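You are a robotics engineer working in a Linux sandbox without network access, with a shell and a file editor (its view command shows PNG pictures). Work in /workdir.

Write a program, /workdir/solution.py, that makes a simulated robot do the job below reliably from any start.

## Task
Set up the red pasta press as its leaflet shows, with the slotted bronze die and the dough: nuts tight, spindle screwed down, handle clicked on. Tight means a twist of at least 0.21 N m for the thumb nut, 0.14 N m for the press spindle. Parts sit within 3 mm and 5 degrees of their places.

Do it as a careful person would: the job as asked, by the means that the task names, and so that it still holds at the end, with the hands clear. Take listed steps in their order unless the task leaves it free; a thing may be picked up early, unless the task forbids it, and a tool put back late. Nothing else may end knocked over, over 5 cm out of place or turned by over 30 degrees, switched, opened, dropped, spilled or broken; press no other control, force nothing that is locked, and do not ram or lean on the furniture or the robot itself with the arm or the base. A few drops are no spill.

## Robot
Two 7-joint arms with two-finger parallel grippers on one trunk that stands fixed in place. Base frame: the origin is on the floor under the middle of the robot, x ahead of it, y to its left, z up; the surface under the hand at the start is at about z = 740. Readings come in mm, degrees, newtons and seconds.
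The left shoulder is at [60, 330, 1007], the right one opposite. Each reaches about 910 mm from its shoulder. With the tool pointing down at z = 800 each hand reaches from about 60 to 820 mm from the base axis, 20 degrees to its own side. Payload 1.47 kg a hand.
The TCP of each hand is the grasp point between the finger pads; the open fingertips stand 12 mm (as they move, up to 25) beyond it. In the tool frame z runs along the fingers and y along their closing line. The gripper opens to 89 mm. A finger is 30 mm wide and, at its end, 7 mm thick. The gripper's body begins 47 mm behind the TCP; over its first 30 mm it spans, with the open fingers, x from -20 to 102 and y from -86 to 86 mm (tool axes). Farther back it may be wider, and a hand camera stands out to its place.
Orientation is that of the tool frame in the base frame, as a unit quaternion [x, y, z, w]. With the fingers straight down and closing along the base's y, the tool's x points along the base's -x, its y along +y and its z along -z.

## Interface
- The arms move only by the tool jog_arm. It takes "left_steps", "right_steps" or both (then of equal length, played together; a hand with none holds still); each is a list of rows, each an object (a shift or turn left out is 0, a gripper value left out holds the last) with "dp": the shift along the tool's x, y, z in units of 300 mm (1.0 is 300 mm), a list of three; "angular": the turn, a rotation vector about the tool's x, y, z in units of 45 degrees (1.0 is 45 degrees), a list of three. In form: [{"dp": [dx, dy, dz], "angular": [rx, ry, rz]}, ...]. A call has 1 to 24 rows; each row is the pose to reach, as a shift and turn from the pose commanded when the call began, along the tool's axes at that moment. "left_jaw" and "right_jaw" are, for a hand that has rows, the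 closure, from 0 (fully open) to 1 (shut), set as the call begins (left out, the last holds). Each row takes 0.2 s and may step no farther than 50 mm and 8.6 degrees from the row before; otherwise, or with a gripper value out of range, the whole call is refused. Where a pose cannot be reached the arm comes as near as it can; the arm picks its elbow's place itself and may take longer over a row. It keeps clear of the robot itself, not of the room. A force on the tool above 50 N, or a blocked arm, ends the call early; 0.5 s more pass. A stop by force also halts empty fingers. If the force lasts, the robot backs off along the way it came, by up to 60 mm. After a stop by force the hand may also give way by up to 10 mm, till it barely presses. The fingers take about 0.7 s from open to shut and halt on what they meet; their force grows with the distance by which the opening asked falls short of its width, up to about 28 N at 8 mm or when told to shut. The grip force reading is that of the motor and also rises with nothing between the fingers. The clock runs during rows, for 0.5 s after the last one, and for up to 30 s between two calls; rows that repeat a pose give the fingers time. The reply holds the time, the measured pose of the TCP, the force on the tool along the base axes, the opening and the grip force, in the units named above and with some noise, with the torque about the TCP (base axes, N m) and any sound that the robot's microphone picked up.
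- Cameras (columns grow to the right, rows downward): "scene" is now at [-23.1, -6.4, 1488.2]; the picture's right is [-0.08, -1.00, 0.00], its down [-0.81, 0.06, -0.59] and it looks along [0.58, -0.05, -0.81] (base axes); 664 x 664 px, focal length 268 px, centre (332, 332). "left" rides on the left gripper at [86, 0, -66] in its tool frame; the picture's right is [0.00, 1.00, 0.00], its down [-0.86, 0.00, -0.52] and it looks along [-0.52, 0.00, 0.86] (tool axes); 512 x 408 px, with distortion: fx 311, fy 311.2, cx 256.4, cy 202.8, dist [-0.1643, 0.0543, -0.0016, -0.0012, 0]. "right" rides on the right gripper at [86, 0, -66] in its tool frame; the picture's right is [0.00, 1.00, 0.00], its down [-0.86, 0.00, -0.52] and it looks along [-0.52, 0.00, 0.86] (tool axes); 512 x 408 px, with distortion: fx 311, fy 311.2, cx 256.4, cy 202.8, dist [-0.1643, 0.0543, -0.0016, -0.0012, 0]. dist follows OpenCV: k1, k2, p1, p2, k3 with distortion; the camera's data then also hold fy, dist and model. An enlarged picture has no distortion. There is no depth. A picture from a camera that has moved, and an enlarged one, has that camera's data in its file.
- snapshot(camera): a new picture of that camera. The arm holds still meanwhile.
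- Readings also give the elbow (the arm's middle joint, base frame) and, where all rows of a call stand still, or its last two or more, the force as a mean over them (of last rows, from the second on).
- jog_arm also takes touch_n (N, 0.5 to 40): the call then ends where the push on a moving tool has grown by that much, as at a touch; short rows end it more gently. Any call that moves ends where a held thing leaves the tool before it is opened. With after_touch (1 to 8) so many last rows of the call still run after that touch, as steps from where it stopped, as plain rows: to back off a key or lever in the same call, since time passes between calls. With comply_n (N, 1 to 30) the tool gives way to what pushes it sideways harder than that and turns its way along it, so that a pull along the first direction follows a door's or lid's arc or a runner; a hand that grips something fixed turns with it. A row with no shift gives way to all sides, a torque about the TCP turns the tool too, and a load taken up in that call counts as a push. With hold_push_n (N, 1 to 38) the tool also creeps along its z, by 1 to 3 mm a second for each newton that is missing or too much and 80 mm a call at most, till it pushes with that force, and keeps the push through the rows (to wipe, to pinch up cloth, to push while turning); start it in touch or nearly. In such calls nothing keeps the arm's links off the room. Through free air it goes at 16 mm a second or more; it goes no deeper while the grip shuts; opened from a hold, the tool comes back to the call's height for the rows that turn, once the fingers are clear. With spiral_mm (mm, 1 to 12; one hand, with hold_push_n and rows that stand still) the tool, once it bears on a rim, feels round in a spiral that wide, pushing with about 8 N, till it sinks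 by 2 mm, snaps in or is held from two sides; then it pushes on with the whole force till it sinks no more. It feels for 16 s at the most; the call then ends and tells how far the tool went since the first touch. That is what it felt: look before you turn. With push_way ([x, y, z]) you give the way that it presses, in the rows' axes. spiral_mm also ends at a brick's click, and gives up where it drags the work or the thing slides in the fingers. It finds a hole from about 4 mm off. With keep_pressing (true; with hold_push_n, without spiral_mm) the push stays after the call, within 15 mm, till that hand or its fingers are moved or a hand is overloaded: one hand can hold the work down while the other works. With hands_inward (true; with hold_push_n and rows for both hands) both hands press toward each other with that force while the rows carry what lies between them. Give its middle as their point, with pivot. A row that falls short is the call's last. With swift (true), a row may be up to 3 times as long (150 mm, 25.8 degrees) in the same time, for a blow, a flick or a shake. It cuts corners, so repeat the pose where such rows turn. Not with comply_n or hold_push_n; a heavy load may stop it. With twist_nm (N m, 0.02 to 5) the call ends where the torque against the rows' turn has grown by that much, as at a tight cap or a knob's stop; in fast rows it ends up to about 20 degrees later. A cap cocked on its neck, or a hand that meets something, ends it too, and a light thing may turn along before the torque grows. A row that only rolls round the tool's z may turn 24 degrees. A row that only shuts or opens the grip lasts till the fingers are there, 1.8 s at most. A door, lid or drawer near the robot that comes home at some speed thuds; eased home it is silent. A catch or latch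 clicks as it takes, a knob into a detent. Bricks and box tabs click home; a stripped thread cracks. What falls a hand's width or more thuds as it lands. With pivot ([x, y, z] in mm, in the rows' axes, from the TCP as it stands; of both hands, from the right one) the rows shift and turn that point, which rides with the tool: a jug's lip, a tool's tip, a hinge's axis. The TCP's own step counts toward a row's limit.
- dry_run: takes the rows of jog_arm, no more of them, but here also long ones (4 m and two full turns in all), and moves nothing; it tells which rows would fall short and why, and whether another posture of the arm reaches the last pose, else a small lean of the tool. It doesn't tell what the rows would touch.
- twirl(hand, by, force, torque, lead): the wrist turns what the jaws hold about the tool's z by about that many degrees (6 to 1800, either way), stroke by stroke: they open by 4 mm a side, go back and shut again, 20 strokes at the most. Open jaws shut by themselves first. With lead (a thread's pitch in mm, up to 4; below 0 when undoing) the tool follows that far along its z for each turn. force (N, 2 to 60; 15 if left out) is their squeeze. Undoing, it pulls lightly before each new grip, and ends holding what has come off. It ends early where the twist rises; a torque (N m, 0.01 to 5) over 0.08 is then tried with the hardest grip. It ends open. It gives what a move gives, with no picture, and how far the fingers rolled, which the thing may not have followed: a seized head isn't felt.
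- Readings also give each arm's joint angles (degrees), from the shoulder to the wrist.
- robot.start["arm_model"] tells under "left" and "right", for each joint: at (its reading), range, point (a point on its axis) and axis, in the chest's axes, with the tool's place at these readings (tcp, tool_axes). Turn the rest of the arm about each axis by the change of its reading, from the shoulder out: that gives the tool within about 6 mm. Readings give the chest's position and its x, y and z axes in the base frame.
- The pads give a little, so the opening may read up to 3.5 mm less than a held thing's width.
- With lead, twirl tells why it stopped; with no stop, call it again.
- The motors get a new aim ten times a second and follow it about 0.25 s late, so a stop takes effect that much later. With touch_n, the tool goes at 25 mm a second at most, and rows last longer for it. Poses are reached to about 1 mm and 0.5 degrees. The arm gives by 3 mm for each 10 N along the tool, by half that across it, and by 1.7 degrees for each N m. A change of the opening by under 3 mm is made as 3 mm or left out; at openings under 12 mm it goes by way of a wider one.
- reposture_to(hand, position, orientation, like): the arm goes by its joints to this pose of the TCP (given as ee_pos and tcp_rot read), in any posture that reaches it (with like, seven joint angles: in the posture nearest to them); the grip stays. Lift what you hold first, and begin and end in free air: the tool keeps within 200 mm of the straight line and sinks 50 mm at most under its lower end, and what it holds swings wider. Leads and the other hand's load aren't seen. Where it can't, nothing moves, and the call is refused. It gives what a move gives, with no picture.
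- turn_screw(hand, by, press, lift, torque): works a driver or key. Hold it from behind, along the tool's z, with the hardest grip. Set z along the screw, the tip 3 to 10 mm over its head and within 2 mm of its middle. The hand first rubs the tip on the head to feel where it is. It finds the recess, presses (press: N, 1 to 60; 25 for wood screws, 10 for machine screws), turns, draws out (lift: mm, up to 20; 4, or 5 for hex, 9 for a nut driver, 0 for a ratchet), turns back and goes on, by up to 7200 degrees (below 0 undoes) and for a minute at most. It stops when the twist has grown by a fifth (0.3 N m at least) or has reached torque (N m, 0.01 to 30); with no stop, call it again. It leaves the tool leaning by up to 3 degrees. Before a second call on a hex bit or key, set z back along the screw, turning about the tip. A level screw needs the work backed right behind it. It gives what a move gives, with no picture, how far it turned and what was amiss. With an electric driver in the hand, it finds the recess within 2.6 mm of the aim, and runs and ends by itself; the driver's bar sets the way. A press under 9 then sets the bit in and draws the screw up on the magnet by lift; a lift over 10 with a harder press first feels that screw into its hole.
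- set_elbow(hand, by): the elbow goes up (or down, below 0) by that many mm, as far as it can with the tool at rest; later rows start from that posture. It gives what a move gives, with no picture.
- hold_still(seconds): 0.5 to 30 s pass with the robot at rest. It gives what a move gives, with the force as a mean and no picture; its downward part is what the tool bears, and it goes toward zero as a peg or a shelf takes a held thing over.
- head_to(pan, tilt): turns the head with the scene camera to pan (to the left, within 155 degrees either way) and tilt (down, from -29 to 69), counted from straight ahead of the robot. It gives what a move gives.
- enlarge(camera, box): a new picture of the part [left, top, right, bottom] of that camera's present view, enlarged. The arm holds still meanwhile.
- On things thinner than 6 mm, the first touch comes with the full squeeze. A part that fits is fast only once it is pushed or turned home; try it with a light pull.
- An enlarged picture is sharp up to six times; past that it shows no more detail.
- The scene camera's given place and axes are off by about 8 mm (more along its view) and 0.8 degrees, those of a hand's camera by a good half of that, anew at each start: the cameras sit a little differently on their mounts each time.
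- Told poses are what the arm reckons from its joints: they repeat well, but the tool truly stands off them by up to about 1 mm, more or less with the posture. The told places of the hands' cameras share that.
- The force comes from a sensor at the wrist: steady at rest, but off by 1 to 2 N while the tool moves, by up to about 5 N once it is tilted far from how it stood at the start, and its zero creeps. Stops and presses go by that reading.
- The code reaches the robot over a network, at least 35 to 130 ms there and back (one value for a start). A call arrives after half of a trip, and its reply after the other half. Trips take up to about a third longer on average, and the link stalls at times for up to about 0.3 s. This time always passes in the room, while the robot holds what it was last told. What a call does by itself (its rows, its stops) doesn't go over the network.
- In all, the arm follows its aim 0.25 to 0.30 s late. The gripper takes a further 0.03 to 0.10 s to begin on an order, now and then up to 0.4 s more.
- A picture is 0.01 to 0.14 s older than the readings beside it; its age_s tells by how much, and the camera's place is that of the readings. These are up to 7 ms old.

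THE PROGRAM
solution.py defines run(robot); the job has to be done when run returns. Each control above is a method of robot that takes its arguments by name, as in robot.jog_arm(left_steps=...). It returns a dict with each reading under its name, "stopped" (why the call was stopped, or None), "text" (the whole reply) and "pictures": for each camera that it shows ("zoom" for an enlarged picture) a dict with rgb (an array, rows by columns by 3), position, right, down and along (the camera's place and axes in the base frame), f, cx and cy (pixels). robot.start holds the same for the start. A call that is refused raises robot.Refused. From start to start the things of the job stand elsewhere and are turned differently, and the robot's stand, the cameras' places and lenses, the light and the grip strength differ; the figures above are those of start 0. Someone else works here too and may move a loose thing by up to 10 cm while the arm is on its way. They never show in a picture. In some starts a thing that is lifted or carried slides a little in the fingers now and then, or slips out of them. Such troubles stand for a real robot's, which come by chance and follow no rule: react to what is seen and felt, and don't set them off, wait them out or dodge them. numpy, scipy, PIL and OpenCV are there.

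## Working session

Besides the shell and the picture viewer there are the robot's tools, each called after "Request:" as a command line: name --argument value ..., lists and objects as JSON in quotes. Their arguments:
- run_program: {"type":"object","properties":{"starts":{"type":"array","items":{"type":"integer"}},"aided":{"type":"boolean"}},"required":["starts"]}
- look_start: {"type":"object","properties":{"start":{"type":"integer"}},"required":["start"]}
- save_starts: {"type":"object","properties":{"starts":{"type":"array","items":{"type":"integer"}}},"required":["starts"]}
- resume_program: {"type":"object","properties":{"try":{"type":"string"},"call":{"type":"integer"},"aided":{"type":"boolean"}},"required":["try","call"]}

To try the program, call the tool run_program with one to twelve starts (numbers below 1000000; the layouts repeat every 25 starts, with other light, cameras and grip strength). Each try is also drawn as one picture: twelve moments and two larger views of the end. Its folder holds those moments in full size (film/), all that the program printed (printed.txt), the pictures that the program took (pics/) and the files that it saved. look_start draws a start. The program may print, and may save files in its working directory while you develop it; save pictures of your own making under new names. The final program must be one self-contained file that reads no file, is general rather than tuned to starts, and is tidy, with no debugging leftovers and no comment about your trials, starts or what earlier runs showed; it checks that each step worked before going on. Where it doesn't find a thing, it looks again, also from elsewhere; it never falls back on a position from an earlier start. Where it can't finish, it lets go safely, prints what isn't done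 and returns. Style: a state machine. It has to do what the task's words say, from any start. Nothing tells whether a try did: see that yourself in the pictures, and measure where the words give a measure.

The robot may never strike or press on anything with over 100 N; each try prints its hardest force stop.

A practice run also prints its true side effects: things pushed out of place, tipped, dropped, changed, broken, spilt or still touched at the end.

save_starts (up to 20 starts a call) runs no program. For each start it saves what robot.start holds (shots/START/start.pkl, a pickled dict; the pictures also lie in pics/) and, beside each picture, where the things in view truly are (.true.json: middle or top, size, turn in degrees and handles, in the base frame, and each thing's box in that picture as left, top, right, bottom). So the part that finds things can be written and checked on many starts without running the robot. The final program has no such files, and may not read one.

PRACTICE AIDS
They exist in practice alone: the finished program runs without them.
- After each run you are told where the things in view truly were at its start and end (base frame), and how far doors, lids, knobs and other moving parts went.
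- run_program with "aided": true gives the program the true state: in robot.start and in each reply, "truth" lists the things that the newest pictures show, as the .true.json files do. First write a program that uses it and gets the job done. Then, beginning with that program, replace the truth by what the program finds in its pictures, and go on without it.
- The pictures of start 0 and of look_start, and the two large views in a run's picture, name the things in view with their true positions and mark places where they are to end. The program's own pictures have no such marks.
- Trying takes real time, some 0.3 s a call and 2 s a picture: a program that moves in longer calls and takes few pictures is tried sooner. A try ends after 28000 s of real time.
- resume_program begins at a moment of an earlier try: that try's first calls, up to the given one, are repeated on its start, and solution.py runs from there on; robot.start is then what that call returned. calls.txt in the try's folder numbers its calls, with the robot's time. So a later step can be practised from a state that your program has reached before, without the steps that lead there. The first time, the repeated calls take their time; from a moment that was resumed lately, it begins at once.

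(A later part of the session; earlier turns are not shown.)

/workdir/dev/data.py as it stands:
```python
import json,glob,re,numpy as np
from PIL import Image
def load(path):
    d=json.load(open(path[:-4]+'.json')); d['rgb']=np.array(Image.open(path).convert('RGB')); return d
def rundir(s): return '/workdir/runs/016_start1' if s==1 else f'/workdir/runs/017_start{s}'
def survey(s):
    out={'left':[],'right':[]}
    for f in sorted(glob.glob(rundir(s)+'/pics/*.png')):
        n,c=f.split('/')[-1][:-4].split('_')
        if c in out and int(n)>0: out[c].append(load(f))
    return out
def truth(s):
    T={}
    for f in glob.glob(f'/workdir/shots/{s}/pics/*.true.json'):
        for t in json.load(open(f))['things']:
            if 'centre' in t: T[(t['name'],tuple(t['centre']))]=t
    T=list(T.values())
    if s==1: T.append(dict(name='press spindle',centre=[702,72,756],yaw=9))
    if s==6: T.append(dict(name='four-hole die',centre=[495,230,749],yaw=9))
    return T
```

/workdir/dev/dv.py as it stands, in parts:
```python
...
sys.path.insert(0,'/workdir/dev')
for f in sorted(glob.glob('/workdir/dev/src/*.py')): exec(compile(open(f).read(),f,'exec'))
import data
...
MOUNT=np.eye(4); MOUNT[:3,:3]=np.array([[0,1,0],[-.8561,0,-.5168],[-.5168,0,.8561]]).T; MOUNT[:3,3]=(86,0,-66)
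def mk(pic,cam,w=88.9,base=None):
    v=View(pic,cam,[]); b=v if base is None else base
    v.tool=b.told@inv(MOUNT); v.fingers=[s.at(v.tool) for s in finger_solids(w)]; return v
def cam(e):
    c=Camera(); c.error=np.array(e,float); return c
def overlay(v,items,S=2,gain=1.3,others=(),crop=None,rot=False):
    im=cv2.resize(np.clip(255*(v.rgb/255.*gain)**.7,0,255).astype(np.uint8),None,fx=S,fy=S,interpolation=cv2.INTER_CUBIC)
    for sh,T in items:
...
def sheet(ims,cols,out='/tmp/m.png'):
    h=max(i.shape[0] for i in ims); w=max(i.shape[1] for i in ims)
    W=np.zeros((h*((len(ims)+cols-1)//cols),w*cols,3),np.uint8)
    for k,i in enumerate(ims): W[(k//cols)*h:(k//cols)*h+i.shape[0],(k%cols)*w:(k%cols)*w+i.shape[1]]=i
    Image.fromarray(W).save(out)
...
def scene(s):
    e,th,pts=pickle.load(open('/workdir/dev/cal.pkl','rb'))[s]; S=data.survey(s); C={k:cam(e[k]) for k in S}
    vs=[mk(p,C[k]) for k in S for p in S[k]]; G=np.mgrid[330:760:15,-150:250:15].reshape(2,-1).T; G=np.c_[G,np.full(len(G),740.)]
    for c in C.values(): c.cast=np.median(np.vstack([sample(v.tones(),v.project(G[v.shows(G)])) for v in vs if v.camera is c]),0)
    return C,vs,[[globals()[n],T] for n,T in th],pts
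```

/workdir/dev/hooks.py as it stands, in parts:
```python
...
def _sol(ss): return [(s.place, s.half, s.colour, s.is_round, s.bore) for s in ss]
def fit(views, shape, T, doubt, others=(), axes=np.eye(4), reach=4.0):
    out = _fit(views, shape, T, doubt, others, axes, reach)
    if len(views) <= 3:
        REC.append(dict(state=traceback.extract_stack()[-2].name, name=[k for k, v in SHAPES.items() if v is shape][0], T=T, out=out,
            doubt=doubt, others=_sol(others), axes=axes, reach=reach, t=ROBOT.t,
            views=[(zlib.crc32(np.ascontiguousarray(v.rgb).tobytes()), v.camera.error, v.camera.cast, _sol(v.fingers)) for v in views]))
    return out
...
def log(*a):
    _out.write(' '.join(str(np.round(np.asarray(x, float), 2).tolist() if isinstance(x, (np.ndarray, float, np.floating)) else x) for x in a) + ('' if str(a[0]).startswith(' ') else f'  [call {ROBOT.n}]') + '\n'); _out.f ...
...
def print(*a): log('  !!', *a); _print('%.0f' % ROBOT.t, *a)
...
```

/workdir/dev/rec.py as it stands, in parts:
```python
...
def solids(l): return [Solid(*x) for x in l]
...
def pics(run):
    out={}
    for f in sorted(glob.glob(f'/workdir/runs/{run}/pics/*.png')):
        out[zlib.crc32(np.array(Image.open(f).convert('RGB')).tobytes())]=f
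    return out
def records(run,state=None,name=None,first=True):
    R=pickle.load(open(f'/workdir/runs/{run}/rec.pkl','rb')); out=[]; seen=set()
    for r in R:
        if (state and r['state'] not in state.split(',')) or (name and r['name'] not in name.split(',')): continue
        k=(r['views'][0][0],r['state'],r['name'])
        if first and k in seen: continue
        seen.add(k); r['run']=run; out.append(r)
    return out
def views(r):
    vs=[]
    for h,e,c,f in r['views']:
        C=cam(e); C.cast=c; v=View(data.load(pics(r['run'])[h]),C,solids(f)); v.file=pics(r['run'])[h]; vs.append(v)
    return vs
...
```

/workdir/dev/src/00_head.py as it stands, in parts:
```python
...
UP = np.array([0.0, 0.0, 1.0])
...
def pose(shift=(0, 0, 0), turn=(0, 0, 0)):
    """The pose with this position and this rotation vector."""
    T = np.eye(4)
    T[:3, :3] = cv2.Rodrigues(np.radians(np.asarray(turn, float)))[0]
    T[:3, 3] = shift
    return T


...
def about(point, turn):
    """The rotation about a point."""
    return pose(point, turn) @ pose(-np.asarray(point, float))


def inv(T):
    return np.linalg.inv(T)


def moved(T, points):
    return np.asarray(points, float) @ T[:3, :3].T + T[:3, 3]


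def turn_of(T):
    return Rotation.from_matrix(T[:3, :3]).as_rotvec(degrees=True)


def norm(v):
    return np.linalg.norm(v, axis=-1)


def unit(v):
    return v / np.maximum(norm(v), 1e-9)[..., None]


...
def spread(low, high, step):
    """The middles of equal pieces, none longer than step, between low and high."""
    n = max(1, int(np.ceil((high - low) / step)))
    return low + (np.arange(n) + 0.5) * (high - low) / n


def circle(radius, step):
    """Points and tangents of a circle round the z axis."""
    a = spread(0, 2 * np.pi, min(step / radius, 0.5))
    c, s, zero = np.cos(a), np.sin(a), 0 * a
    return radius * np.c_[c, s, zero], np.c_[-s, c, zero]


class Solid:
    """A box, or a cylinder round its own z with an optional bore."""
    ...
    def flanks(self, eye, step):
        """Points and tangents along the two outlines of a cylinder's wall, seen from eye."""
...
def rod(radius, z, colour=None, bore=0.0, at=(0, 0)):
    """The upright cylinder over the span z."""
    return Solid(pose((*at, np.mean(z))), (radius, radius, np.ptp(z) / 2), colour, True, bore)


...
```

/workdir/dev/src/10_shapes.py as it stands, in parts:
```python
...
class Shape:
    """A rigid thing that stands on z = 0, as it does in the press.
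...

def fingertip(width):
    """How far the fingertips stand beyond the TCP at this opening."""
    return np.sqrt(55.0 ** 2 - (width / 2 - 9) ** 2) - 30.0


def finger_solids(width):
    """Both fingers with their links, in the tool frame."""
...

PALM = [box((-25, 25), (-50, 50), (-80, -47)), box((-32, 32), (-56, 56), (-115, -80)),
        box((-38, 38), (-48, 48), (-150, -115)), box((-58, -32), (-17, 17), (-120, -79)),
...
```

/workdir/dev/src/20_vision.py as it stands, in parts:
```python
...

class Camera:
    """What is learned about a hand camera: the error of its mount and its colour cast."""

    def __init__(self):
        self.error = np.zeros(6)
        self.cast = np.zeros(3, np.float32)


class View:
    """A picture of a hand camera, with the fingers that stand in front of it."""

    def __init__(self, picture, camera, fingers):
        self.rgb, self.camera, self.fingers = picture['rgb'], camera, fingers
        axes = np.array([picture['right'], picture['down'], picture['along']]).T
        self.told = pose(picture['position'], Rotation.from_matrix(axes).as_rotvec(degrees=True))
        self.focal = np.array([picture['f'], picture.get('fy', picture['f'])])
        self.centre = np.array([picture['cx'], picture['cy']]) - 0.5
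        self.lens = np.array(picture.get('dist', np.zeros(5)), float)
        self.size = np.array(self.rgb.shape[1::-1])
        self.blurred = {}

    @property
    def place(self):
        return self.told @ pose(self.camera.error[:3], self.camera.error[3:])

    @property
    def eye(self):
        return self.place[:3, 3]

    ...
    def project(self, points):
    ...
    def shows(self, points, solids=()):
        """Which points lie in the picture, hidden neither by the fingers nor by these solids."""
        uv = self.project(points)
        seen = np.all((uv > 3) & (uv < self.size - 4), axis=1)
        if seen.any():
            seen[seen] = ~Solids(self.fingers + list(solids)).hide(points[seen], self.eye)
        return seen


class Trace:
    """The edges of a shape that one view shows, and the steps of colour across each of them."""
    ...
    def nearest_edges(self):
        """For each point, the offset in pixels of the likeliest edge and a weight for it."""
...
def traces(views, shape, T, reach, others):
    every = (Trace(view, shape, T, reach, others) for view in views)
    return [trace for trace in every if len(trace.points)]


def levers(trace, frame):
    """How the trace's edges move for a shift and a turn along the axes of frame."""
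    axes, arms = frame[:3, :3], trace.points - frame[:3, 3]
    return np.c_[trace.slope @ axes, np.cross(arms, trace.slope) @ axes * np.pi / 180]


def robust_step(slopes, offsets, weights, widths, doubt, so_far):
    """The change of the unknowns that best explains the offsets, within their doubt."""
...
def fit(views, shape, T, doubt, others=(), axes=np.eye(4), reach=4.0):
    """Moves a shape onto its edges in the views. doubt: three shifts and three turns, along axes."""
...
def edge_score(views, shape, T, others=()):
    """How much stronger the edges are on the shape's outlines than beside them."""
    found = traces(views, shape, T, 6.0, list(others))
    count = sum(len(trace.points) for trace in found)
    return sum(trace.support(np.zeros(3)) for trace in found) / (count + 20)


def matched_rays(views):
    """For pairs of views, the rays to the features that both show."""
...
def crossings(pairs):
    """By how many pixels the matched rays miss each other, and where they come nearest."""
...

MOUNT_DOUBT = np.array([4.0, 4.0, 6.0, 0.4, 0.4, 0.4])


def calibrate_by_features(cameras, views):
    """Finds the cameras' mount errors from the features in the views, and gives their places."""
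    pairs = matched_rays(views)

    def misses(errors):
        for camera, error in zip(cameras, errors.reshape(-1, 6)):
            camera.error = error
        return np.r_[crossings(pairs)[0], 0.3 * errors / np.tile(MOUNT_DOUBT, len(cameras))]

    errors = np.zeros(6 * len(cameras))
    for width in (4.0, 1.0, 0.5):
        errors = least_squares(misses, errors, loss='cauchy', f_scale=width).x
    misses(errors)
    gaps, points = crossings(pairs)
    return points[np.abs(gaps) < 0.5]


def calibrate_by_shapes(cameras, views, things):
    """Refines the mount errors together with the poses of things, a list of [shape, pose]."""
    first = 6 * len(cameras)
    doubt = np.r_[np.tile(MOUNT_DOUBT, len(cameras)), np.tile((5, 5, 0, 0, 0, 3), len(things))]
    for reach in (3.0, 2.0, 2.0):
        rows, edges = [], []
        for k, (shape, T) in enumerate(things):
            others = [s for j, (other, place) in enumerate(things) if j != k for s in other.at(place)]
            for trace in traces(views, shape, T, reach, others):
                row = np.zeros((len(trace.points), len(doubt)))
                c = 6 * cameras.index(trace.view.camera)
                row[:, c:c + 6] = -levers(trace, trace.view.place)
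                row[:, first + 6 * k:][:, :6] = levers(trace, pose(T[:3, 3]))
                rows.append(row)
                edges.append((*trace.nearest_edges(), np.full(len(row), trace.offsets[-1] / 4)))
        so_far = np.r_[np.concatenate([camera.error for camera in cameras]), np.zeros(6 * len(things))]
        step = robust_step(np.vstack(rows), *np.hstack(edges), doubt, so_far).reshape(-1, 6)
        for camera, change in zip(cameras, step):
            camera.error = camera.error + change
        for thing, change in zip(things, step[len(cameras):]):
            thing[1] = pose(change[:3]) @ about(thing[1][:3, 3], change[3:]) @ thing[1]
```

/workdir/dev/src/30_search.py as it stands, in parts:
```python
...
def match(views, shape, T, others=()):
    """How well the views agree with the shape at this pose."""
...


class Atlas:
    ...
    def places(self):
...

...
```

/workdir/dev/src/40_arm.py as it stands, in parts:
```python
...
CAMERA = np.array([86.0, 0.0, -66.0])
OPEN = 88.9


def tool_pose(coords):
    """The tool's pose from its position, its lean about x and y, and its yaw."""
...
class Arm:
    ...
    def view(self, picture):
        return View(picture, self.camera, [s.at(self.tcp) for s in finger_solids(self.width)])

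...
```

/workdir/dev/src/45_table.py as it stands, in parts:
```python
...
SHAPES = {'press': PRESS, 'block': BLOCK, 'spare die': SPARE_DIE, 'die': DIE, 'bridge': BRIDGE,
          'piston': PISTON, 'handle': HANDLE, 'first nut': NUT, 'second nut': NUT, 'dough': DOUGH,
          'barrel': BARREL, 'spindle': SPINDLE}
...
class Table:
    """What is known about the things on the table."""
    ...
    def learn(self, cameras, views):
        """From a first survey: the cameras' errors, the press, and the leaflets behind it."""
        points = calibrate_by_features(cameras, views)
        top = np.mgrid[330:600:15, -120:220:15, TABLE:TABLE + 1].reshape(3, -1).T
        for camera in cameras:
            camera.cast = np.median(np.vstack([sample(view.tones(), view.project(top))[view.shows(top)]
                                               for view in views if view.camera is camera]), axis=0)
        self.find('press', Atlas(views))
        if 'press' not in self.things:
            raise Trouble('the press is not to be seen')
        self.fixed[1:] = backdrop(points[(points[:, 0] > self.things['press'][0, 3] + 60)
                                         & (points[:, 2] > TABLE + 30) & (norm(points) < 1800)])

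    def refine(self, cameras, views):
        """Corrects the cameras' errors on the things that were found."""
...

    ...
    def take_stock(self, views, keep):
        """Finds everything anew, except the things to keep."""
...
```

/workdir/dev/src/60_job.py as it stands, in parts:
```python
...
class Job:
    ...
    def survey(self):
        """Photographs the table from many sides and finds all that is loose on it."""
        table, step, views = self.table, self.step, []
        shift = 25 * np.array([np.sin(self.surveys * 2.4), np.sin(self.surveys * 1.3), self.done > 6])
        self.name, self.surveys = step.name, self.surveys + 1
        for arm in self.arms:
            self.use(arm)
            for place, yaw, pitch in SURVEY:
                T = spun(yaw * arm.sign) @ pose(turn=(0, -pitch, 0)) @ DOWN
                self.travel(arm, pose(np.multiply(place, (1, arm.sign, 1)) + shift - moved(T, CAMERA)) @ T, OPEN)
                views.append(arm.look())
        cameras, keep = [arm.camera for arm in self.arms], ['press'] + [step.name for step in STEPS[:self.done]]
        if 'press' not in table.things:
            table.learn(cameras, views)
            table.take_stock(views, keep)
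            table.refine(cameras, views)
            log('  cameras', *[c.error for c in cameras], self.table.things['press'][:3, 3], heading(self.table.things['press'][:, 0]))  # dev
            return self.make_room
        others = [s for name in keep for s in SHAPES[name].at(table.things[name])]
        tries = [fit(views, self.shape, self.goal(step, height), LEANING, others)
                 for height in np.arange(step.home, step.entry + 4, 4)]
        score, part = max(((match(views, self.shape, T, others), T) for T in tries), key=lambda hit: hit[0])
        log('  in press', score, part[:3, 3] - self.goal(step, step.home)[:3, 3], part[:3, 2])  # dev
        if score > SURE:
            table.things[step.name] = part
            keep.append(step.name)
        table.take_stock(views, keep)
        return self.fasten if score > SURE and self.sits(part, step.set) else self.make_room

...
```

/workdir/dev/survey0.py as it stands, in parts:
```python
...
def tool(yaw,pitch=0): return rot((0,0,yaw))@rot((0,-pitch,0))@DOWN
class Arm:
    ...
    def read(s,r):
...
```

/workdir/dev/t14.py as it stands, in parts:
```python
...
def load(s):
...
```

```bash
cd /workdir/dev; python3 - <<'E'
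import re
def sub(f,a,b,n=1):
    s=open(f).read(); assert s.count(a)>=1,(f,a); open(f,'w').write(s.replace(a,b) if n==0 else s.replace(a,b,n))
sub('src/10_shapes.py','''PALM = [''','''class FingerOutline:
    """The edges that the wide open fingers show to their own camera, in the tool frame."""

    SEGMENTS = [((14, 7.8, -2), (14, 7.8, -11)), ((14, 3, -1.45), (14, 6.5, -1.45)), ((11, 0, -2), (-11, 0, -2)),
                ((-13.5, -0.5, -5), (-13.5, -0.5, -34)), ((9, 12.6, -14), (9, 12.6, -34))]
    step = 1.5

    def at(self, T):
        return []

    def lines(self, T, eye):
        ends = np.add(self.SEGMENTS, (0, OPEN / 2, fingertip(OPEN)))
        points, tangents = zip(*[(a + share * (b - a), unit(b - a)) for a, b in np.vstack([ends, ends * (1, -1, 1)])
                                 for share in spread(0, 1, self.step / norm(b - a))])
        return moved(T, points), tangents @ T[:3, :3].T


PALM = [''')
sub('src/10_shapes.py','''def fingertip(width):''','''OPEN = 88.9


def fingertip(width):''')
sub('src/40_arm.py','OPEN = 88.9\n','')
sub('src/20_vision.py','''    """A picture of a hand camera, with the fingers that stand in front of it."""

    def __init__(self, picture, camera, fingers):
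        self.rgb, self.camera, self.fingers = picture['rgb'], camera, fingers
''','''    """A picture of a hand camera, with the tool's pose and the fingers that stand in front of it."""

    def __init__(self, picture, camera, tool, width):
        self.rgb, self.camera, self.tool = picture['rgb'], camera, tool
        self.fingers = [s.at(tool) for s in finger_solids(width)]
        self.width = width  # dev
''')
sub('src/20_vision.py','''        if seen.any():
            seen[seen]''','''        if seen.any() and self.fingers:
            seen[seen]''')
sub('src/40_arm.py','View(picture, self.camera, [s.at(self.tcp) for s in finger_solids(self.width)])','View(picture, self.camera, self.tcp, self.width)')
s=open('src/20_vision.py').read()
i=s.index('def calibrate_by_shapes')
s=s[:i]+'''def blended(views):
    """The mean of a camera's views, in which only its own fingers stay sharp."""
    view = copy.copy(views[0])
    view.rgb, view.fingers, view.blurred = np.mean([v.rgb for v in views], axis=0), [], {}
    return view


def calibrate_by_shapes(cameras, views, things):
    """Refines the mount errors on the fingers and on things, a list of [shape, pose], and these poses too."""
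    first = 6 * len(cameras)
    doubt = np.r_[np.tile(MOUNT_DOUBT, len(cameras)), np.tile((5, 5, 0, 0, 0, 3), len(things))]
    own = [blended([view for view in views if view.camera is camera]) for camera in cameras]
    for reach in (3.0, 2.0, 2.0, 1.2):
        found = [(None, trace) for view in own for trace in traces([view], FingerOutline(), view.tool, reach, [])]
        for k, (shape, T) in enumerate(things):
            others = [s for j, (other, place) in enumerate(things) if j != k for s in other.at(place)]
            found += [(k, trace) for trace in traces(views, shape, T, reach, others)]
        rows, edges = [], []
        for k, trace in found:
            row = np.zeros((len(trace.points), len(doubt)))
            row[:, 6 * cameras.index(trace.view.camera):][:, :6] = -levers(trace, trace.view.place)
            offsets, weights = trace.nearest_edges()
            if k is None:
                weights *= 30
            else:
                row[:, first + 6 * k:][:, :6] = levers(trace, pose(things[k][1][:3, 3]))
            rows.append(row)
            edges.append((offsets, weights, np.full(len(row), trace.offsets[-1] / 4)))
        so_far = np.r_[np.concatenate([camera.error for camera in cameras]), np.zeros(6 * len(things))]
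        step = robust_step(np.vstack(rows), *np.hstack(edges), doubt, so_far).reshape(-1, 6)
        for camera, change in zip(cameras, step):
            camera.error = camera.error + change
        for thing, change in zip(things, step[len(cameras):]):
            thing[1] = pose(change[:3]) @ about(thing[1][:3, 3], change[3:]) @ thing[1]


'''
open('src/20_vision.py','w').write(s)
sub('dv.py','''    v=View(pic,cam,[]); b=v if base is None else base
    v.tool=b.told@inv(MOUNT); v.fingers=[s.at(v.tool) for s in finger_solids(w)]; return v''','''    b=View(pic,cam,np.eye(4),w) if base is None else base
    return View(pic,cam,b.told@inv(MOUNT),w)''')
sub('rec.py','''v=View(data.load(pics(r['run'])[h]),C,solids(f)); v.file''','''v=mk(data.load(pics(r['run'])[h]),C,base=vs[0] if vs else None); v.fingers=solids(f); v.file''')
E
cat > t22.py <<'E'
from rec import *
out={}
for s in (0,1,2,4,5,7):
    run=f'019_start{s}'; C=[Camera(),Camera()]
    vs=[mk(data.load(f),C[k//7]) for k,f in enumerate([f for f in sorted(glob.glob(f'/workdir/runs/{run}/pics/*.png')) if '/000_' not in f][:14])]
    t=Table(); t.learn(C,vs); t.take_stock(vs,['press']); t0=time.time(); t.refine(C,vs)
    print('>>',s,C[0].error,C[1].error,t.things['press'][:3,3],time.time()-t0)
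    for c in C:
        v=blended([v for v in vs if v.camera is c]); F=FingerOutline(); F.middle=np.zeros(3); X=fit([v],F,v.tool,(3,3,3,0,0,0),(),v.tool); print('>>   rest',(X-v.tool)[:3,3]@v.tool[:3,:3])
    out[s]=[(c.error,c.cast) for c in C]
pickle.dump(out,open('cal19.pkl','wb'))
E
export OMP_NUM_THREADS=1; time python3 t22.py | grep '>>'
```

```text
>> 0 [ 1.79  6.04 -1.67  0.36 -0.32 -0.04] [ 3.01  2.82  2.08  0.22  0.25 -0.19] [638.93  40.13 740.  ] 1.823310375213623
>>   rest [ 0.05 -0.01 -0.11]
>>   rest [ 0.01 -0.01  0.06]
>> 1 [ 0.85  2.12  4.66 -0.5  -0.25  0.38] [-3.07 -1.23 -7.53 -0.3   0.15  0.27] [639.51  40.52 740.  ] 1.88444185256958
>>   rest [ 0.02  0.02 -0.1 ]
>>   rest [ 0.08  0.01 -0.37]
>> 2 [-7.63  0.38  2.83  0.16  0.18 -0.01] [ 1.79 -0.36  3.74  0.45 -0.07  0.04] [640.45  91.63 740.  ] 1.926093578338623
>>   rest [-0.01 -0.   -0.04]
>>   rest [-0.03  0.01  0.16]
>> 4 [-2.21 -5.71 -3.24  0.03 -0.28 -0.55] [-1.45 -0.55 -0.04 -0.77 -0.64 -0.4 ] [690.87  -9.7  740.  ] 1.6609985828399658
>>   rest [-0.03 -0.01  0.06]
>>   rest [3.31 2.35 3.76]
>> 5 [ 2.7  -4.92 -0.99  0.17 -0.42 -0.02] [-0.72 -1.    4.88  0.52 -0.24  0.24] [640.55 -58.74 740.  ] 2.285883903503418
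>>   rest [-0.03 -0.01  0.06]
>>   rest [-0.03  0.01  0.12]
>> 7 [ 0.95  3.93 -3.37  0.57 -0.12  0.41] [-0.69  1.48 -5.36 -0.4  -0.29  0.16] [639.69 -58.86 740.  ] 1.6518971920013428
>>   rest [ 0.01  0.01 -0.04]
>>   rest [ 0.01 -0.   -0.03]
real	5m32.520s
user	5m30.744s
sys	0m6.863s
```

```bash
cd /workdir/dev; grep cameras ../runs/019_start4/log.txt; cat > t23.py <<'E'
from rec import *
cal=pickle.load(open('cal19.pkl','rb')); s=4; run=f'019_start{s}'; C=[cam(e) for e,_ in cal[s]]
vs=[mk(data.load(f),C[k//7]) for k,f in enumerate([f for f in sorted(glob.glob(f'/workdir/runs/{run}/pics/*.png')) if '/000_' not in f][:14])]
v=blended(vs[7:]); F=FingerOutline(); F.middle=np.zeros(3); X=fit([v],F,v.tool,(3,3,3,0,0,0),(),v.tool)
print(edge_score([v],F,v.tool),edge_score([v],F,X))
sheet([overlay(v,[(F,T)],2)[440:] for T in (v.tool,X)],1)
E
python3 t23.py
```

```text
  cameras [-3.56, -5.44, -2.38, 0.08, -0.12, -0.56] [-4.36, 5.93, 0.7, 0.11, -0.28, -0.34] [690.88, -9.61, 740.0] 90.17
0.17155161 0.41333714
```

View /tmp/m.png

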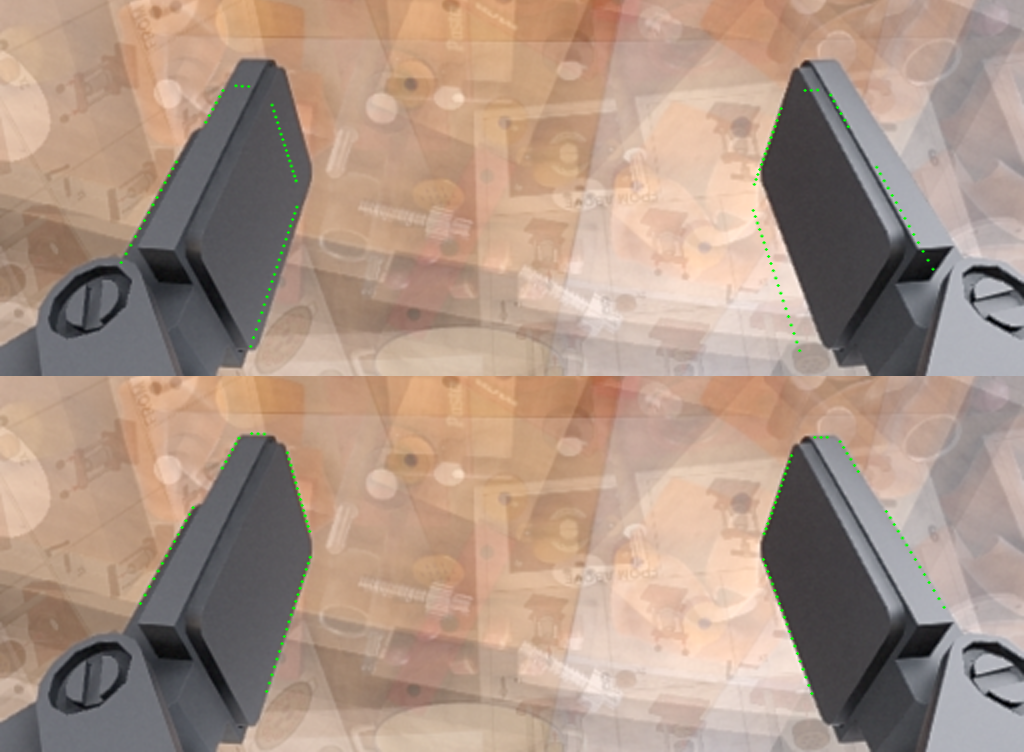

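```bash
cd /workdir/dev; cat > ed.py <<'E'
def sub(f,a,b,n=1):
    f=f if '/' in f or f.endswith('.py') else [x for x in __import__('glob').glob('/workdir/dev/src/*.py') if f in x.split('/')[-1]][0]
    s=open(f).read(); assert s.count(a)>=1,(f,a); open(f,'w').write(s.replace(a,b) if n==0 else s.replace(a,b,n))
def between(f,a,b,new):
    f=[x for x in __import__('glob').glob('/workdir/dev/src/*.py') if f in x.split('/')[-1]][0]
    s=open(f).read(); i=s.index(a); j=s.index(b,i) if b else len(s); open(f,'w').write(s[:i]+new+s[j:])
E
python3 - <<'E'
from ed import *
between('vision','class Camera:','class View','''class Camera:
    """What is learned about a hand camera: its colour cast, and the errors of its mount in the tool frame."""

    def __init__(self):
        self.shift, self.error = np.zeros(3), np.zeros(6)
        self.cast = np.zeros(3, np.float32)


''')
sub('vision','''        self.told = pose(picture['position'], Rotation.from_matrix(axes).as_rotvec(degrees=True))
''','''        self.mount = inv(tool) @ pose(picture['position'], Rotation.from_matrix(axes).as_rotvec(degrees=True))
''')
sub('vision','''        return self.told @ pose(self.camera.error[:3], self.camera.error[3:])
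''','''        return self.tool @ pose(self.camera.shift + self.camera.error[:3], self.camera.error[3:]) @ self.mount
''')
sub('vision','''MOUNT_DOUBT = np.array([4.0, 4.0, 6.0, 0.4, 0.4, 0.4])

''','''MOUNT_DOUBT = np.array([0.05, 0.05, 0.05, 0.5, 0.5, 0.5])


def calibrate_by_fingers(camera, views):
    """Finds the shift of a camera's mount. In the mean of its views only its own fingers stay sharp."""
    view = copy.copy(views[0])
    view.rgb, view.fingers, view.blurred = np.mean([v.rgb for v in views], axis=0), [], {}
    outline, doubt = FingerOutline(), (9, 9, 9, 0.5, 0.5, 0.5)
    fits = [fit([view], outline, view.tool @ pose(start), doubt, axes=view.tool, reach=6.0)
            for start in [(0, 0, 0), *itertools.product((-6, 6), repeat=3)]]
    best = max(fits, key=lambda T: edge_score([view], outline, T))
    camera.shift = camera.shift + (inv(best) @ view.tool)[:3, 3]
    log('  fingers', edge_score([view], outline, best), camera.shift)  # dev

''')
between('vision','def blended',None,'''def calibrate_by_shapes(cameras, views, things):
    """Refines the mount errors together with the poses of things, a list of [shape, pose]."""
    first = 6 * len(cameras)
    doubt = np.r_[np.tile(MOUNT_DOUBT, len(cameras)), np.tile((5, 5, 0, 0, 0, 3), len(things))]
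    for reach in (3.0, 2.0, 2.0):
        rows, edges = [], []
        for k, (shape, T) in enumerate(things):
            others = [s for j, (other, place) in enumerate(things) if j != k for s in other.at(place)]
            for trace in traces(views, shape, T, reach, others):
                row = np.zeros((len(trace.points), len(doubt)))
                row[:, 6 * cameras.index(trace.view.camera):][:, :6] = -levers(trace, trace.view.tool)
                row[:, first + 6 * k:][:, :6] = levers(trace, pose(T[:3, 3]))
                rows.append(row)
                edges.append((*trace.nearest_edges(), np.full(len(row), trace.offsets[-1] / 4)))
        so_far = np.r_[np.concatenate([camera.error for camera in cameras]), np.zeros(6 * len(things))]
        step = robust_step(np.vstack(rows), *np.hstack(edges), doubt, so_far).reshape(-1, 6)
        for camera, change in zip(cameras, step):
            camera.error = camera.error + change
        for thing, change in zip(things, step[len(cameras):]):
            thing[1] = pose(change[:3]) @ about(thing[1][:3, 3], change[3:]) @ thing[1]


''')
sub('shapes','    step = 1.5\n','    step, middle = 1.5, np.zeros(3)\n')
sub('table','''        points = calibrate_by_features(cameras, views)
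''','''        for camera in cameras:
            calibrate_by_fingers(camera, [view for view in views if view.camera is camera])
        points = calibrate_by_features(cameras, views)
''')
sub('dv.py','''    return View(pic,cam,b.told@inv(MOUNT),w)''','''    return View(pic,cam,b.tool@b.mount@inv(MOUNT),w)''')
sub('dv.py','''    c=Camera(); c.error=np.array(e,float); return c''','''    c=Camera(); c.error=np.array(e,float); return c
def oldcam(e):
    E=MOUNT@pose(e[:3],e[3:])@inv(MOUNT); return cam(np.r_[E[:3,3],turn_of(E)])''')
sub('dv.py','C={k:cam(e[k]) for k in S}','C={k:oldcam(e[k]) for k in S}')
sub('hooks.py','v.camera.error, v.camera.cast, _sol(v.fingers))','v.camera.error + np.r_[v.camera.shift, 0, 0, 0], v.camera.cast, _sol(v.fingers))')
sub('job',"*[c.error for c in cameras]","*[c.error for c in cameras]")
E
cat > t22.py <<'E'
from rec import *
out={}
old=pickle.load(open('cal19.pkl','rb'))
for s in (0,1,2,4,5,7):
    run=f'019_start{s}'; C=[Camera(),Camera()]
    vs=[mk(data.load(f),C[k//7]) for k,f in enumerate([f for f in sorted(glob.glob(f'/workdir/runs/{run}/pics/*.png')) if '/000_' not in f][:14])]
    t=Table(); t.learn(C,vs); f=[c.error.copy() for c in C]
    st=pickle.load(open(f'stock{s}.pkl','rb')); th=[x for x in (st if isinstance(st,tuple) else (st,))][0]
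    th=th.things if hasattr(th,'things') else th['things'] if 'things' in th else th
    t.things={**th,'press':t.things['press']}; t.refine(C,vs)
    print('>>',s,t.things['press'][:3,3])
    for c,(e,_),ff in zip(C,old[s],f): print('>>',c.shift,ff,c.error,'old',oldcam(e).error)
    out[s]=[(c.error+np.r_[c.shift,0,0,0],c.cast) for c in C]
pickle.dump(out,open('cal19b.pkl','wb'))
E
export OMP_NUM_THREADS=1; tail -5 t12.py; time python3 t22.py | grep -v found
```

```text
        n=[k for k in SHAPES if l.startswith('  found '+k+' ')][0]; sc=l.split(n)[1].split()[0]
        c=[t['centre'] for t in tr if n.split()[-1] in t['name'] and ('four' in t['name'])==(n=='spare die')]
        e=min(norm(moved(th[n],SHAPES[n].middle)-x) for x in c) if n in th and c and n not in('press','block') else 0
        line+=f" {n[:4]} {sc[1:]}"+(' MISSING' if n not in th else f' ERR{e:.0f}' if e>3 else '')
    print(s,line,'%.0fs'%(time.time()-t0),flush=True)
  fingers 0.06 [-3.94, 1.18, -3.95]
  fingers -0.09 [-3.29, 3.66, 0.59]
>> 0 [638.93  40.13 740.  ]
>> [-3.94  1.18 -3.95] [ 1.39 -0.03  0.39  0.29  0.13  0.09] [ 0.04  0.01 -0.08  0.28  0.36  0.12] old [-3.9   1.26 -4.01  0.29  0.36  0.13]
>> [-3.29  3.66  0.59] [-0.73 -0.11  0.77 -0.13  0.29 -0.31] [ 0.03 -0.04  0.08 -0.11  0.22 -0.29] old [-3.24  3.57  0.65 -0.11  0.22 -0.29]
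  fingers 0.03 [-4.73, 0.02, 2.25]
  fingers 0.12 [4.53, -3.04, -6.01]
>> 1 [639.57  40.47 740.  ]
>> [-4.73  0.02  2.25] [-0.74  0.76  0.9   0.06 -0.43  0.59] [ 0.02  0.06 -0.08 -0.   -0.52  0.46] old [-4.8   0.15  2.14  0.01 -0.5   0.46]
>> [ 4.53 -3.04 -6.01] [ 0.97  0.31  0.42 -0.19 -0.46  0.03] [ 0.06  0.03 -0.14 -0.29 -0.31  0.18] old [ 4.6  -2.99 -6.26 -0.27 -0.3   0.15]
  fingers -0.04 [-1.59, -7.27, 2.48]
  fingers 0.14 [-1.14, 1.58, 3.91]
>> 2 [640.5  91.6 740. ]
>> [-1.59 -7.27  2.48] [-0.37  0.59  1.44 -0.08  0.13 -0.07] [-0.01 -0.03 -0.04 -0.15  0.17 -0.09] old [-1.6  -7.31  2.48 -0.15  0.16 -0.1 ]
>> [-1.14  1.58  3.91] [1.1  1.14 1.55 0.23 0.19 0.12] [-0.04  0.02  0.15  0.01  0.46  0.09] old [-1.11  1.64  4.06  0.03  0.45  0.07]
  fingers -0.01 [6.64, -2.33, 0.16]
  fingers -0.01 [-3.71, -4.75, -4.57]
>> 4 [691.25  -9.46 740.  ]
>> [ 6.64 -2.33  0.16] [ 0.59 -0.91 -0.34  0.4  -0.03 -0.38] [-0.03 -0.04  0.05  0.56  0.02 -0.39] old [ 6.6  -2.33  0.23  0.52  0.03 -0.32]
>> [-3.71 -4.75 -4.57] [-0.67 -0.02  1.81  0.37 -0.02 -0.09] [-0.09  0.01  0.24  0.39  0.01 -0.15] old [-0.39 -2.3  -0.92  0.75 -0.77 -0.01]
  fingers 0.05 [4.95, 1.89, 1.85]
  fingers 0.11 [-1.12, -1.41, 5.34]
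>> 5 [640.57 -58.73 740.  ]
>> [4.95 1.89 1.85] [-0.12 -0.07  0.21  0.33  0.17  0.11] [-0.07 -0.04  0.08  0.36  0.18  0.17] old [4.92 1.98 1.95 0.37 0.17 0.2 ]
>> [-1.12 -1.41  5.34] [0.5  1.15 0.85 0.21 0.38 0.46] [-0.01  0.03  0.15  0.07  0.53  0.33] old [-1.06 -1.32  5.47  0.08  0.52  0.33]
  fingers 0.2 [-0.99, 0.36, -4.02]
  fingers 0.11 [1.04, -1.39, -5.93]
>> 7 [639.68 -58.86 740.  ]
>> [-0.99  0.36 -4.02] [ 0.02  0.18  0.75 -0.1   0.54  0.4 ] [ 0.04  0.03 -0.04 -0.12  0.57  0.42] old [-0.96  0.46 -4.06 -0.11  0.57  0.41]
>> [ 1.04 -1.39 -5.93] [ 0.68 -0.46  0.06  0.09 -0.49  0.26] [ 0.04 -0.02 -0.03  0.15 -0.41  0.29] old [ 1.05 -1.31 -5.95  0.17 -0.4   0.28]
real	2m15.410s
user	2m8.945s
sys	0m4.303s
```

```bash
cd /workdir/dev; python3 - <<'E'
from ed import *
sub('vision','self.shift, self.error = np.zeros(3), np.zeros(6)','self.shift, self.turn = np.zeros(3), np.zeros(3)')
sub('vision','pose(self.camera.shift + self.camera.error[:3], self.camera.error[3:])','pose(self.camera.shift, self.camera.turn)')
sub('vision','MOUNT_DOUBT = np.array([0.05, 0.05, 0.05, 0.5, 0.5, 0.5])','MOUNT_DOUBT = 0.5')
sub('vision','''    camera.shift = camera.shift + (inv(best) @ view.tool)[:3, 3]
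    log('  fingers', edge_score([view], outline, best), camera.shift)  # dev
''','''    log('  fingers', edge_score([view], outline, best))  # dev
    camera.shift = camera.shift + (inv(best) @ view.tool)[:3, 3]
''')
between('vision','def calibrate_by_features','    gaps, points = crossings','''def calibrate_by_features(cameras, views):
    """Finds the turns of the cameras' mounts from the features in the views, and gives their places."""
    pairs = matched_rays(views)

    def misses(turns):
        for camera, turn in zip(cameras, turns.reshape(-1, 3)):
            camera.turn = turn
        return np.r_[crossings(pairs)[0], 0.3 * turns / MOUNT_DOUBT]

    turns = np.zeros(3 * len(cameras))
    for width in (4.0, 1.0, 0.5):
        turns = least_squares(misses, turns, loss='cauchy', f_scale=width).x
    misses(turns)
''')
between('vision','def calibrate_by_shapes',None,'''def calibrate_by_shapes(cameras, views, things):
    """Refines the turns of the mounts together with the poses of things, a list of [shape, pose]."""
    first = 3 * len(cameras)
    doubt = np.r_[np.full(first, MOUNT_DOUBT), np.tile((5, 5, 0, 0, 0, 3), len(things))]
    for reach in (3.0, 2.0, 2.0):
        rows, edges = [], []
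        for k, (shape, T) in enumerate(things):
            others = [s for j, (other, place) in enumerate(things) if j != k for s in other.at(place)]
            for trace in traces(views, shape, T, reach, others):
                row = np.zeros((len(trace.points), len(doubt)))
                row[:, 3 * cameras.index(trace.view.camera):][:, :3] = -levers(trace, trace.view.tool)[:, 3:]
                row[:, first + 6 * k:][:, :6] = levers(trace, pose(T[:3, 3]))
                rows.append(row)
                edges.append((*trace.nearest_edges(), np.full(len(row), trace.offsets[-1] / 4)))
        so_far = np.r_[np.concatenate([camera.turn for camera in cameras]), np.zeros(6 * len(things))]
        step = robust_step(np.vstack(rows), *np.hstack(edges), doubt, so_far)
        for camera, change in zip(cameras, step[:first].reshape(-1, 3)):
            camera.turn = camera.turn + change
        for thing, change in zip(things, step[first:].reshape(-1, 6)):
            thing[1] = pose(change[:3]) @ about(thing[1][:3, 3], change[3:]) @ thing[1]


''')
sub('dv.py','c.error=np.array(e,float); return c','c.shift,c.turn=np.array(e[:3],float),np.array(e[3:],float); return c')
sub('hooks.py','v.camera.error + np.r_[v.camera.shift, 0, 0, 0]','np.r_[v.camera.shift, v.camera.turn]')
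sub('job',"*[c.error for c in cameras]","*[np.r_[c.shift, c.turn] for c in cameras]")
E
cat > t23.py <<'E'
from rec import *
cal=pickle.load(open('cal19b.pkl','rb'))
def vw(r,s):
    vs=views(r); e,c=cal[s]['right' in pics(r['run'])[r['views'][0][0]]]
    for v in vs: v.camera=cam(e); v.camera.cast=c
    return vs
if __name__=='__main__':
  for s in (0,1,2,4,5,7):
    last=None
    for r in records(f'019_start{s}','measure_grip'):
        if r['name']==last: continue
        last=r['name']; vs=vw(r,s); sh=SHAPES[r['name']]; T=r['T']; A=r['axes']; o=solids(r['others']); line=f"{s} {r['name'][:6]:6} {r['t']:4.0f}"
        for d in ((2,2,0,0.3,1,0.3),(2,2,2,0.3,3,0.3)):
            X=fit(vs,sh,T,d,o,A,reach=3.0 if d[2]==0 else 6.0)
            line+=f" | {match(vs[1:],sh,X,o):.2f} {np.round((moved(X,sh.middle)-moved(T,sh.middle))@A[:3,:3],1)} {(turn_of(X@inv(T))@A[:3,:3])[1]:.1f}"
        print(line)
E
export OMP_NUM_THREADS=1; time python3 t23.py
```

```text
0 die     118 | 0.29 [0.4 0.8 0. ] -0.4 | 0.29 [0.3 0.9 0.2] -0.5
0 barrel  151 | 0.20 [0.2 0.6 0. ] 0.0 | 0.24 [-0.8  0.3  1.1] 1.3
0 dough   184 | 0.09 [0.9 2.4 0. ] -0.0 | 0.13 [-2.4 -0.   4.7] -1.1
0 piston  353 | 0.23 [-0.   0.3  0. ] -0.3 | 0.23 [-0.5  0.3  1.1] -0.6
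0 bridge  804 | 0.33 [0.9 1.5 0. ] 0.3 | 0.33 [0.8 1.5 0.3] 0.2
0 first   836 | 0.13 [0.  0.4 0. ] 0.5 | 0.14 [-2.5  0.2  2.5] -1.0
1 spindl  123 | 0.23 [-1.5 -1.1 -0. ] 0.0 | 0.25 [-0.2 -1.2 -1.4] 0.0
1 die     158 | 0.30 [-0.5 -0.9 -0. ] -0.2 | 0.30 [-0.2 -0.9 -0.4] -0.2
1 barrel  197 | 0.20 [-0.2 -1.6  0. ] -0.2 | 0.24 [-1.1 -1.5  1.2] 0.3
1 dough   237 | 0.14 [ 0.8  1.  -0. ] 0.2 | 0.10 [-0.  -1.   0.9] -1.0
2 die     120 | 0.32 [-0.7 -1.  -0. ] -0.4 | 0.31 [-0.4 -1.  -0.4] -0.1
4 die     126 | 0.24 [0.5 1.2 0. ] -0.1 | 0.23 [0.2 1.2 0.3] -0.3
4 barrel  161 | 0.20 [-0.3 -1.2  0. ] -0.3 | 0.22 [-1.3 -1.   1.3] 0.3
4 handle  423 | 0.19 [-1.5  0.8  0. ] -0.3 | 0.26 [-2.5  1.   3.3] -0.0
5 die     118 | 0.30 [-0.3 -1.7 -0. ] -0.2 | 0.30 [-0.1 -1.7 -0.2] -0.1
5 barrel  335 | 0.25 [-1.  -0.7 -0. ] 2.0 | 0.25 [-0.9 -0.7 -0.1] 2.0
7 die     232 | 0.24 [ 0.7 -2.3  0. ] 0.4 | 0.28 [-1.4 -1.7  2.4] -0.4
7 barrel  305 | 0.23 [-1.  -1.8  0. ] 0.9 | 0.23 [-1.1 -1.8  0.2] 1.0
7 dough   343 | 0.20 [ 0.6 -2.7  0. ] -0.1 | 0.20 [ 0.1 -2.7  0.5] 0.7
7 piston  384 | 0.28 [-0.5 -1.1  0. ] -0.0 | 0.29 [-1.3 -1.1  1.4] 1.0
real	0m8.979s
user	0m8.019s
sys	0m0.478s
```

```bash
cd /workdir/dev; cat > t24.py <<'E'
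from t23 import *
ims=[]
for s,n in ((0,'first nut'),(0,'dough'),(7,'dough'),(1,'barrel'),(7,'piston'),(4,'handle')):
    r=records(f'019_start{s}','measure_grip',n)[0]; vs=vw(r,s); sh=SHAPES[n]; A=r['axes']; o=solids(r['others'])
    T=r['T']; y=moved(inv(A),moved(T,sh.middle))[1]; T=pose(-y*A[:3,1])@T
    X=fit(vs,sh,T,(2,0.3,0,0.3,1,0.3),o,A,reach=3.0); print(n,moved(inv(A),moved(X,sh.middle)),vs[1].size)
    v=vs[1]; u=v.project(moved(X,sh.hull)); lo=np.clip(u.min(0)-15,0,None).astype(int); hi=(u.max(0)+15).astype(int); S=500/max(hi-lo)
    im=overlay(v,[(sh,X)],S,1.0,o); ims.append(im[int(lo[1]*S):int(hi[1]*S),int(lo[0]*S):int(hi[0]*S)])
sheet(ims,3)
E
python3 t24.py
```

```text
first nut [-0.21  0.17 21.48] [512 410]
dough [ 0.04  0.21 30.6 ] [512 410]
dough [-0.86 -0.15 30.83] [512 410]
barrel [ 0.02 -0.96 20.8 ] [512 410]
piston [-1.05 -0.94 29.2 ] [512 410]
handle [ 2.07  0.65 13.5 ] [512 410]
```

View /tmp/m.png

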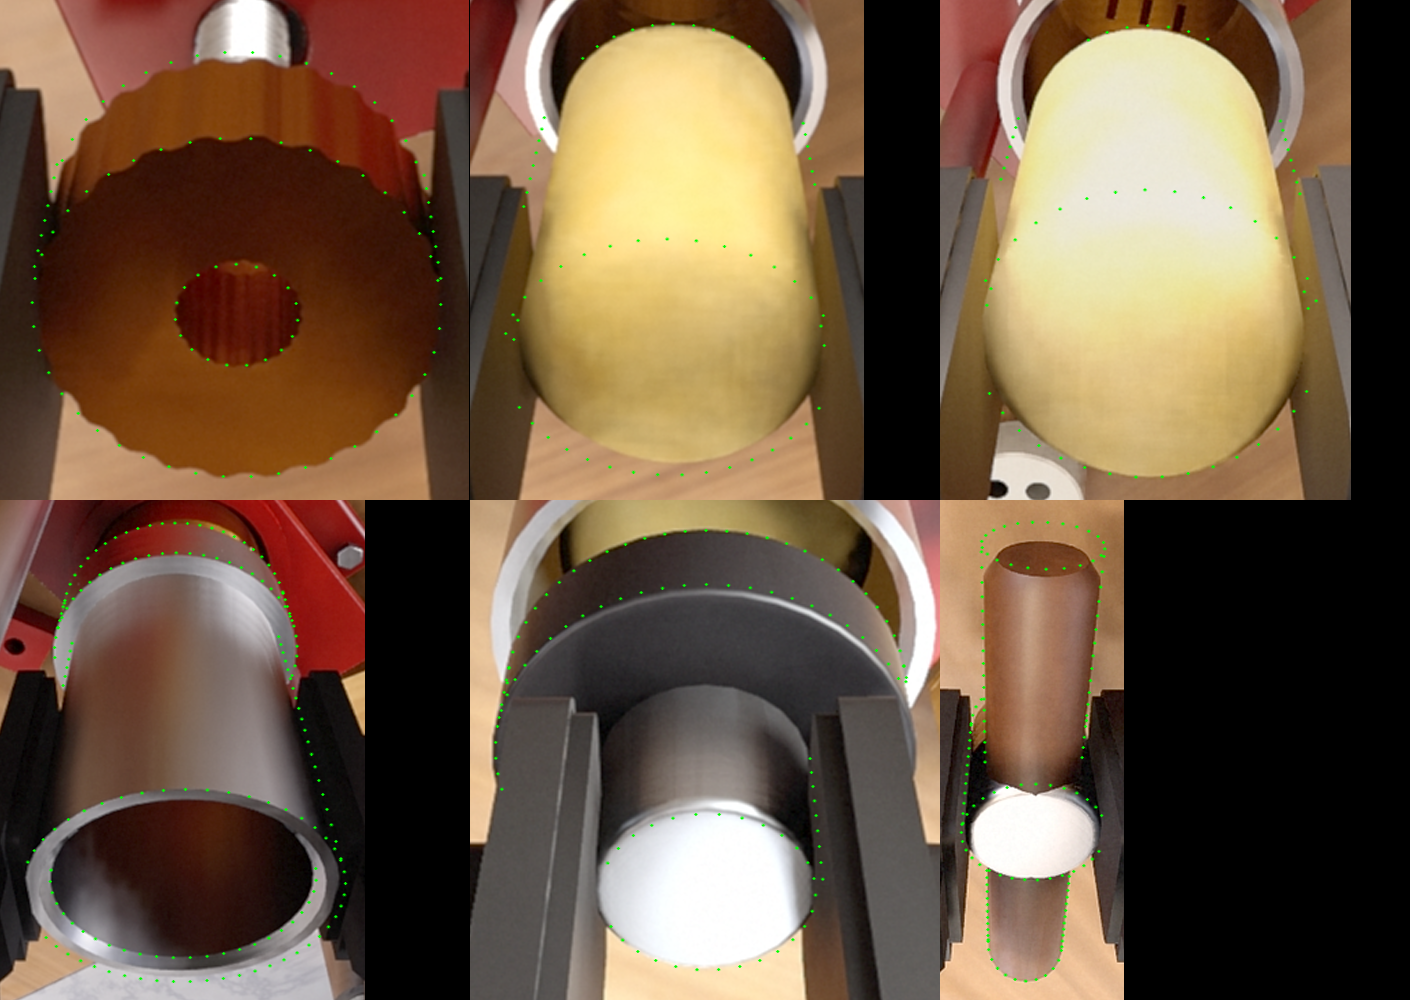

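```bash
cd /workdir/dev; cat > t25.py <<'E'
from t23 import *
class Part:
    def __init__(s,sh,kind,r,z): s.sh,s.kind,s.r,s.z,s.step=sh,kind,r,z,1.5
    def at(s,T): return [Solid(x.place,x.half-0.7,None,x.is_round,x.bore+.7*(x.bore>0)) for x in s.sh.at(T)]
    def lines(s,T,eye):
        if s.kind=='rim': p,t=circle(s.r,1.5); p=p+UP*s.z
        else: p,t=rod(s.r,s.z).flanks(moved(inv(T),eye),1.5)
        return moved(T,p),t@T[:3,:3].T
def sc(v,P,T,o):
    t=Trace(v,P,T,1.0,o); return (t.steps[:,len(t.offsets)//2].sum(),len(t.points)) if len(t.points) else (0,0)
M={'die':([(25,(0,18))],[(25,1),(25,16.7),(23.7,18)]),
 'barrel':([(29,(0,15)),(24.6,(15,75))],[(29,0),(29,15),(24.6,75),(21,73)]),
 'dough':([(18.5,(5,45))],[(17,1.5),(17,48.5)]),
 'piston':([(20.3,(0,10)),(9.8,(10,28))],[(20.3,.5),(20.3,9.5),(9.3,27.7),(9.8,10)]),
 'first nut':([(13.8,(3,15))],[(13.6,4),(13.6,15),(4.15,15)])}
for n in sys.argv[1:]:
    fl,rims=M[n]; base=SHAPES[n]; R=[]
    for s in (0,1,2,4,5,7):
        for st in ('fetch','measure_grip'):
            for r in records(f'019_start{s}',st,n)[:1]:
                if abs(r['T'][2,2])>.99 and (s,n,st)!=(7,'die','measure_grip'): R.append([vw(r,s),r['T'],solids(r['others']),st])
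    for it in range(3):
        sh=Shape([rod(r,z,None,b.bore) for (r,z),b in zip(fl,base.solids)],rims,step=base.step)
        for x in R: x[1]=fit(x[0],sh,x[1],(2,2,0,0,0,0),x[2],reach=3.0)
        def tot(P,which=None):
            a=np.sum([sc(x[0][1],P,x[1],x[2]) for x in R if which in(None,x[3])],0); return a[0]/max(a[1],1)
        g=np.arange(-1,1.01,.25)*(1 if it<2 else .5)
        for k,(r,z) in enumerate(fl):
            d=g[np.argmax([tot(Part(base,'fl',r+d,z)) for d in g])]; fl[k]=(round(r+d,2),z)
            if it==2: print(n,'flank',fl[k],[(w,round(r+2*g[np.argmax([tot(Part(base,'fl',r+2*d,z),w) for d in g])],2)) for w in ('fetch','measure_grip')],round(tot(Part(base,'fl',*fl[k])),2))
        for k,(r,z) in enumerate(rims):
            c=[(r+a,z+b) for a in g for b in 1.5*g]; rims[k]=tuple(np.round(c[np.argmax([tot(Part(base,'rim',*p)) for p in c])],2))
            if it==2: print(n,'rim',np.array(rims[k]),round(tot(Part(base,'rim',*rims[k])),2))
E
export OMP_NUM_THREADS=1; (python3 t25.py die dough 'first nut' > /tmp/a.txt &  python3 t25.py barrel piston >/tmp/b.txt; wait); cat /tmp/a.txt /tmp/b.txt | sed 's/np.float64//g'
```

```text
die flank ((24.88), (0, 18)) [('fetch', (25.0)), ('measure_grip', (25.0))] 0.71
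die rim [25.  1.] 0.7
die rim [24.   18.01] 0.77
die rim [23.95 18.  ] 0.76
dough flank ((18.75), (5, 45)) [('fetch', (18.75)), ('measure_grip', (18.75))] 0.56
dough rim [15.5  -0.38] 0.93
dough rim [18.75 45.88] 0.32
first nut flank ((13.8), (3, 15)) [('fetch', (13.8)), ('measure_grip', (14.3))] 0.6
first nut rim [12.72  2.69] 0.8
first nut rim [13.6 15. ] 0.65
first nut rim [ 4.15 15.  ] 0.77
barrel flank ((28.75), (0, 15)) [('fetch', (28.75)), ('measure_grip', (28.75))] 0.71
barrel flank ((24.22), (15, 75)) [('fetch', (24.35)), ('measure_grip', (24.35))] 0.71
barrel rim [28.62 -0.93] 0.61
barrel rim [29.  16.5] 0.8
barrel rim [24.48 75.  ] 0.67
barrel rim [20.62 73.57] 0.81
piston flank ((20.42), (0, 10)) [('fetch', (20.3)), ('measure_grip', (20.3))] 0.76
piston flank ((9.93), (10, 28)) [('fetch', (10.05)), ('measure_grip', (9.8))] 0.63
piston rim [20.55  0.5 ] 0.75
piston rim [20.42 10.62] 0.77
piston rim [ 9.18 25.46] 0.7
piston rim [10.05 11.12] 0.63
```

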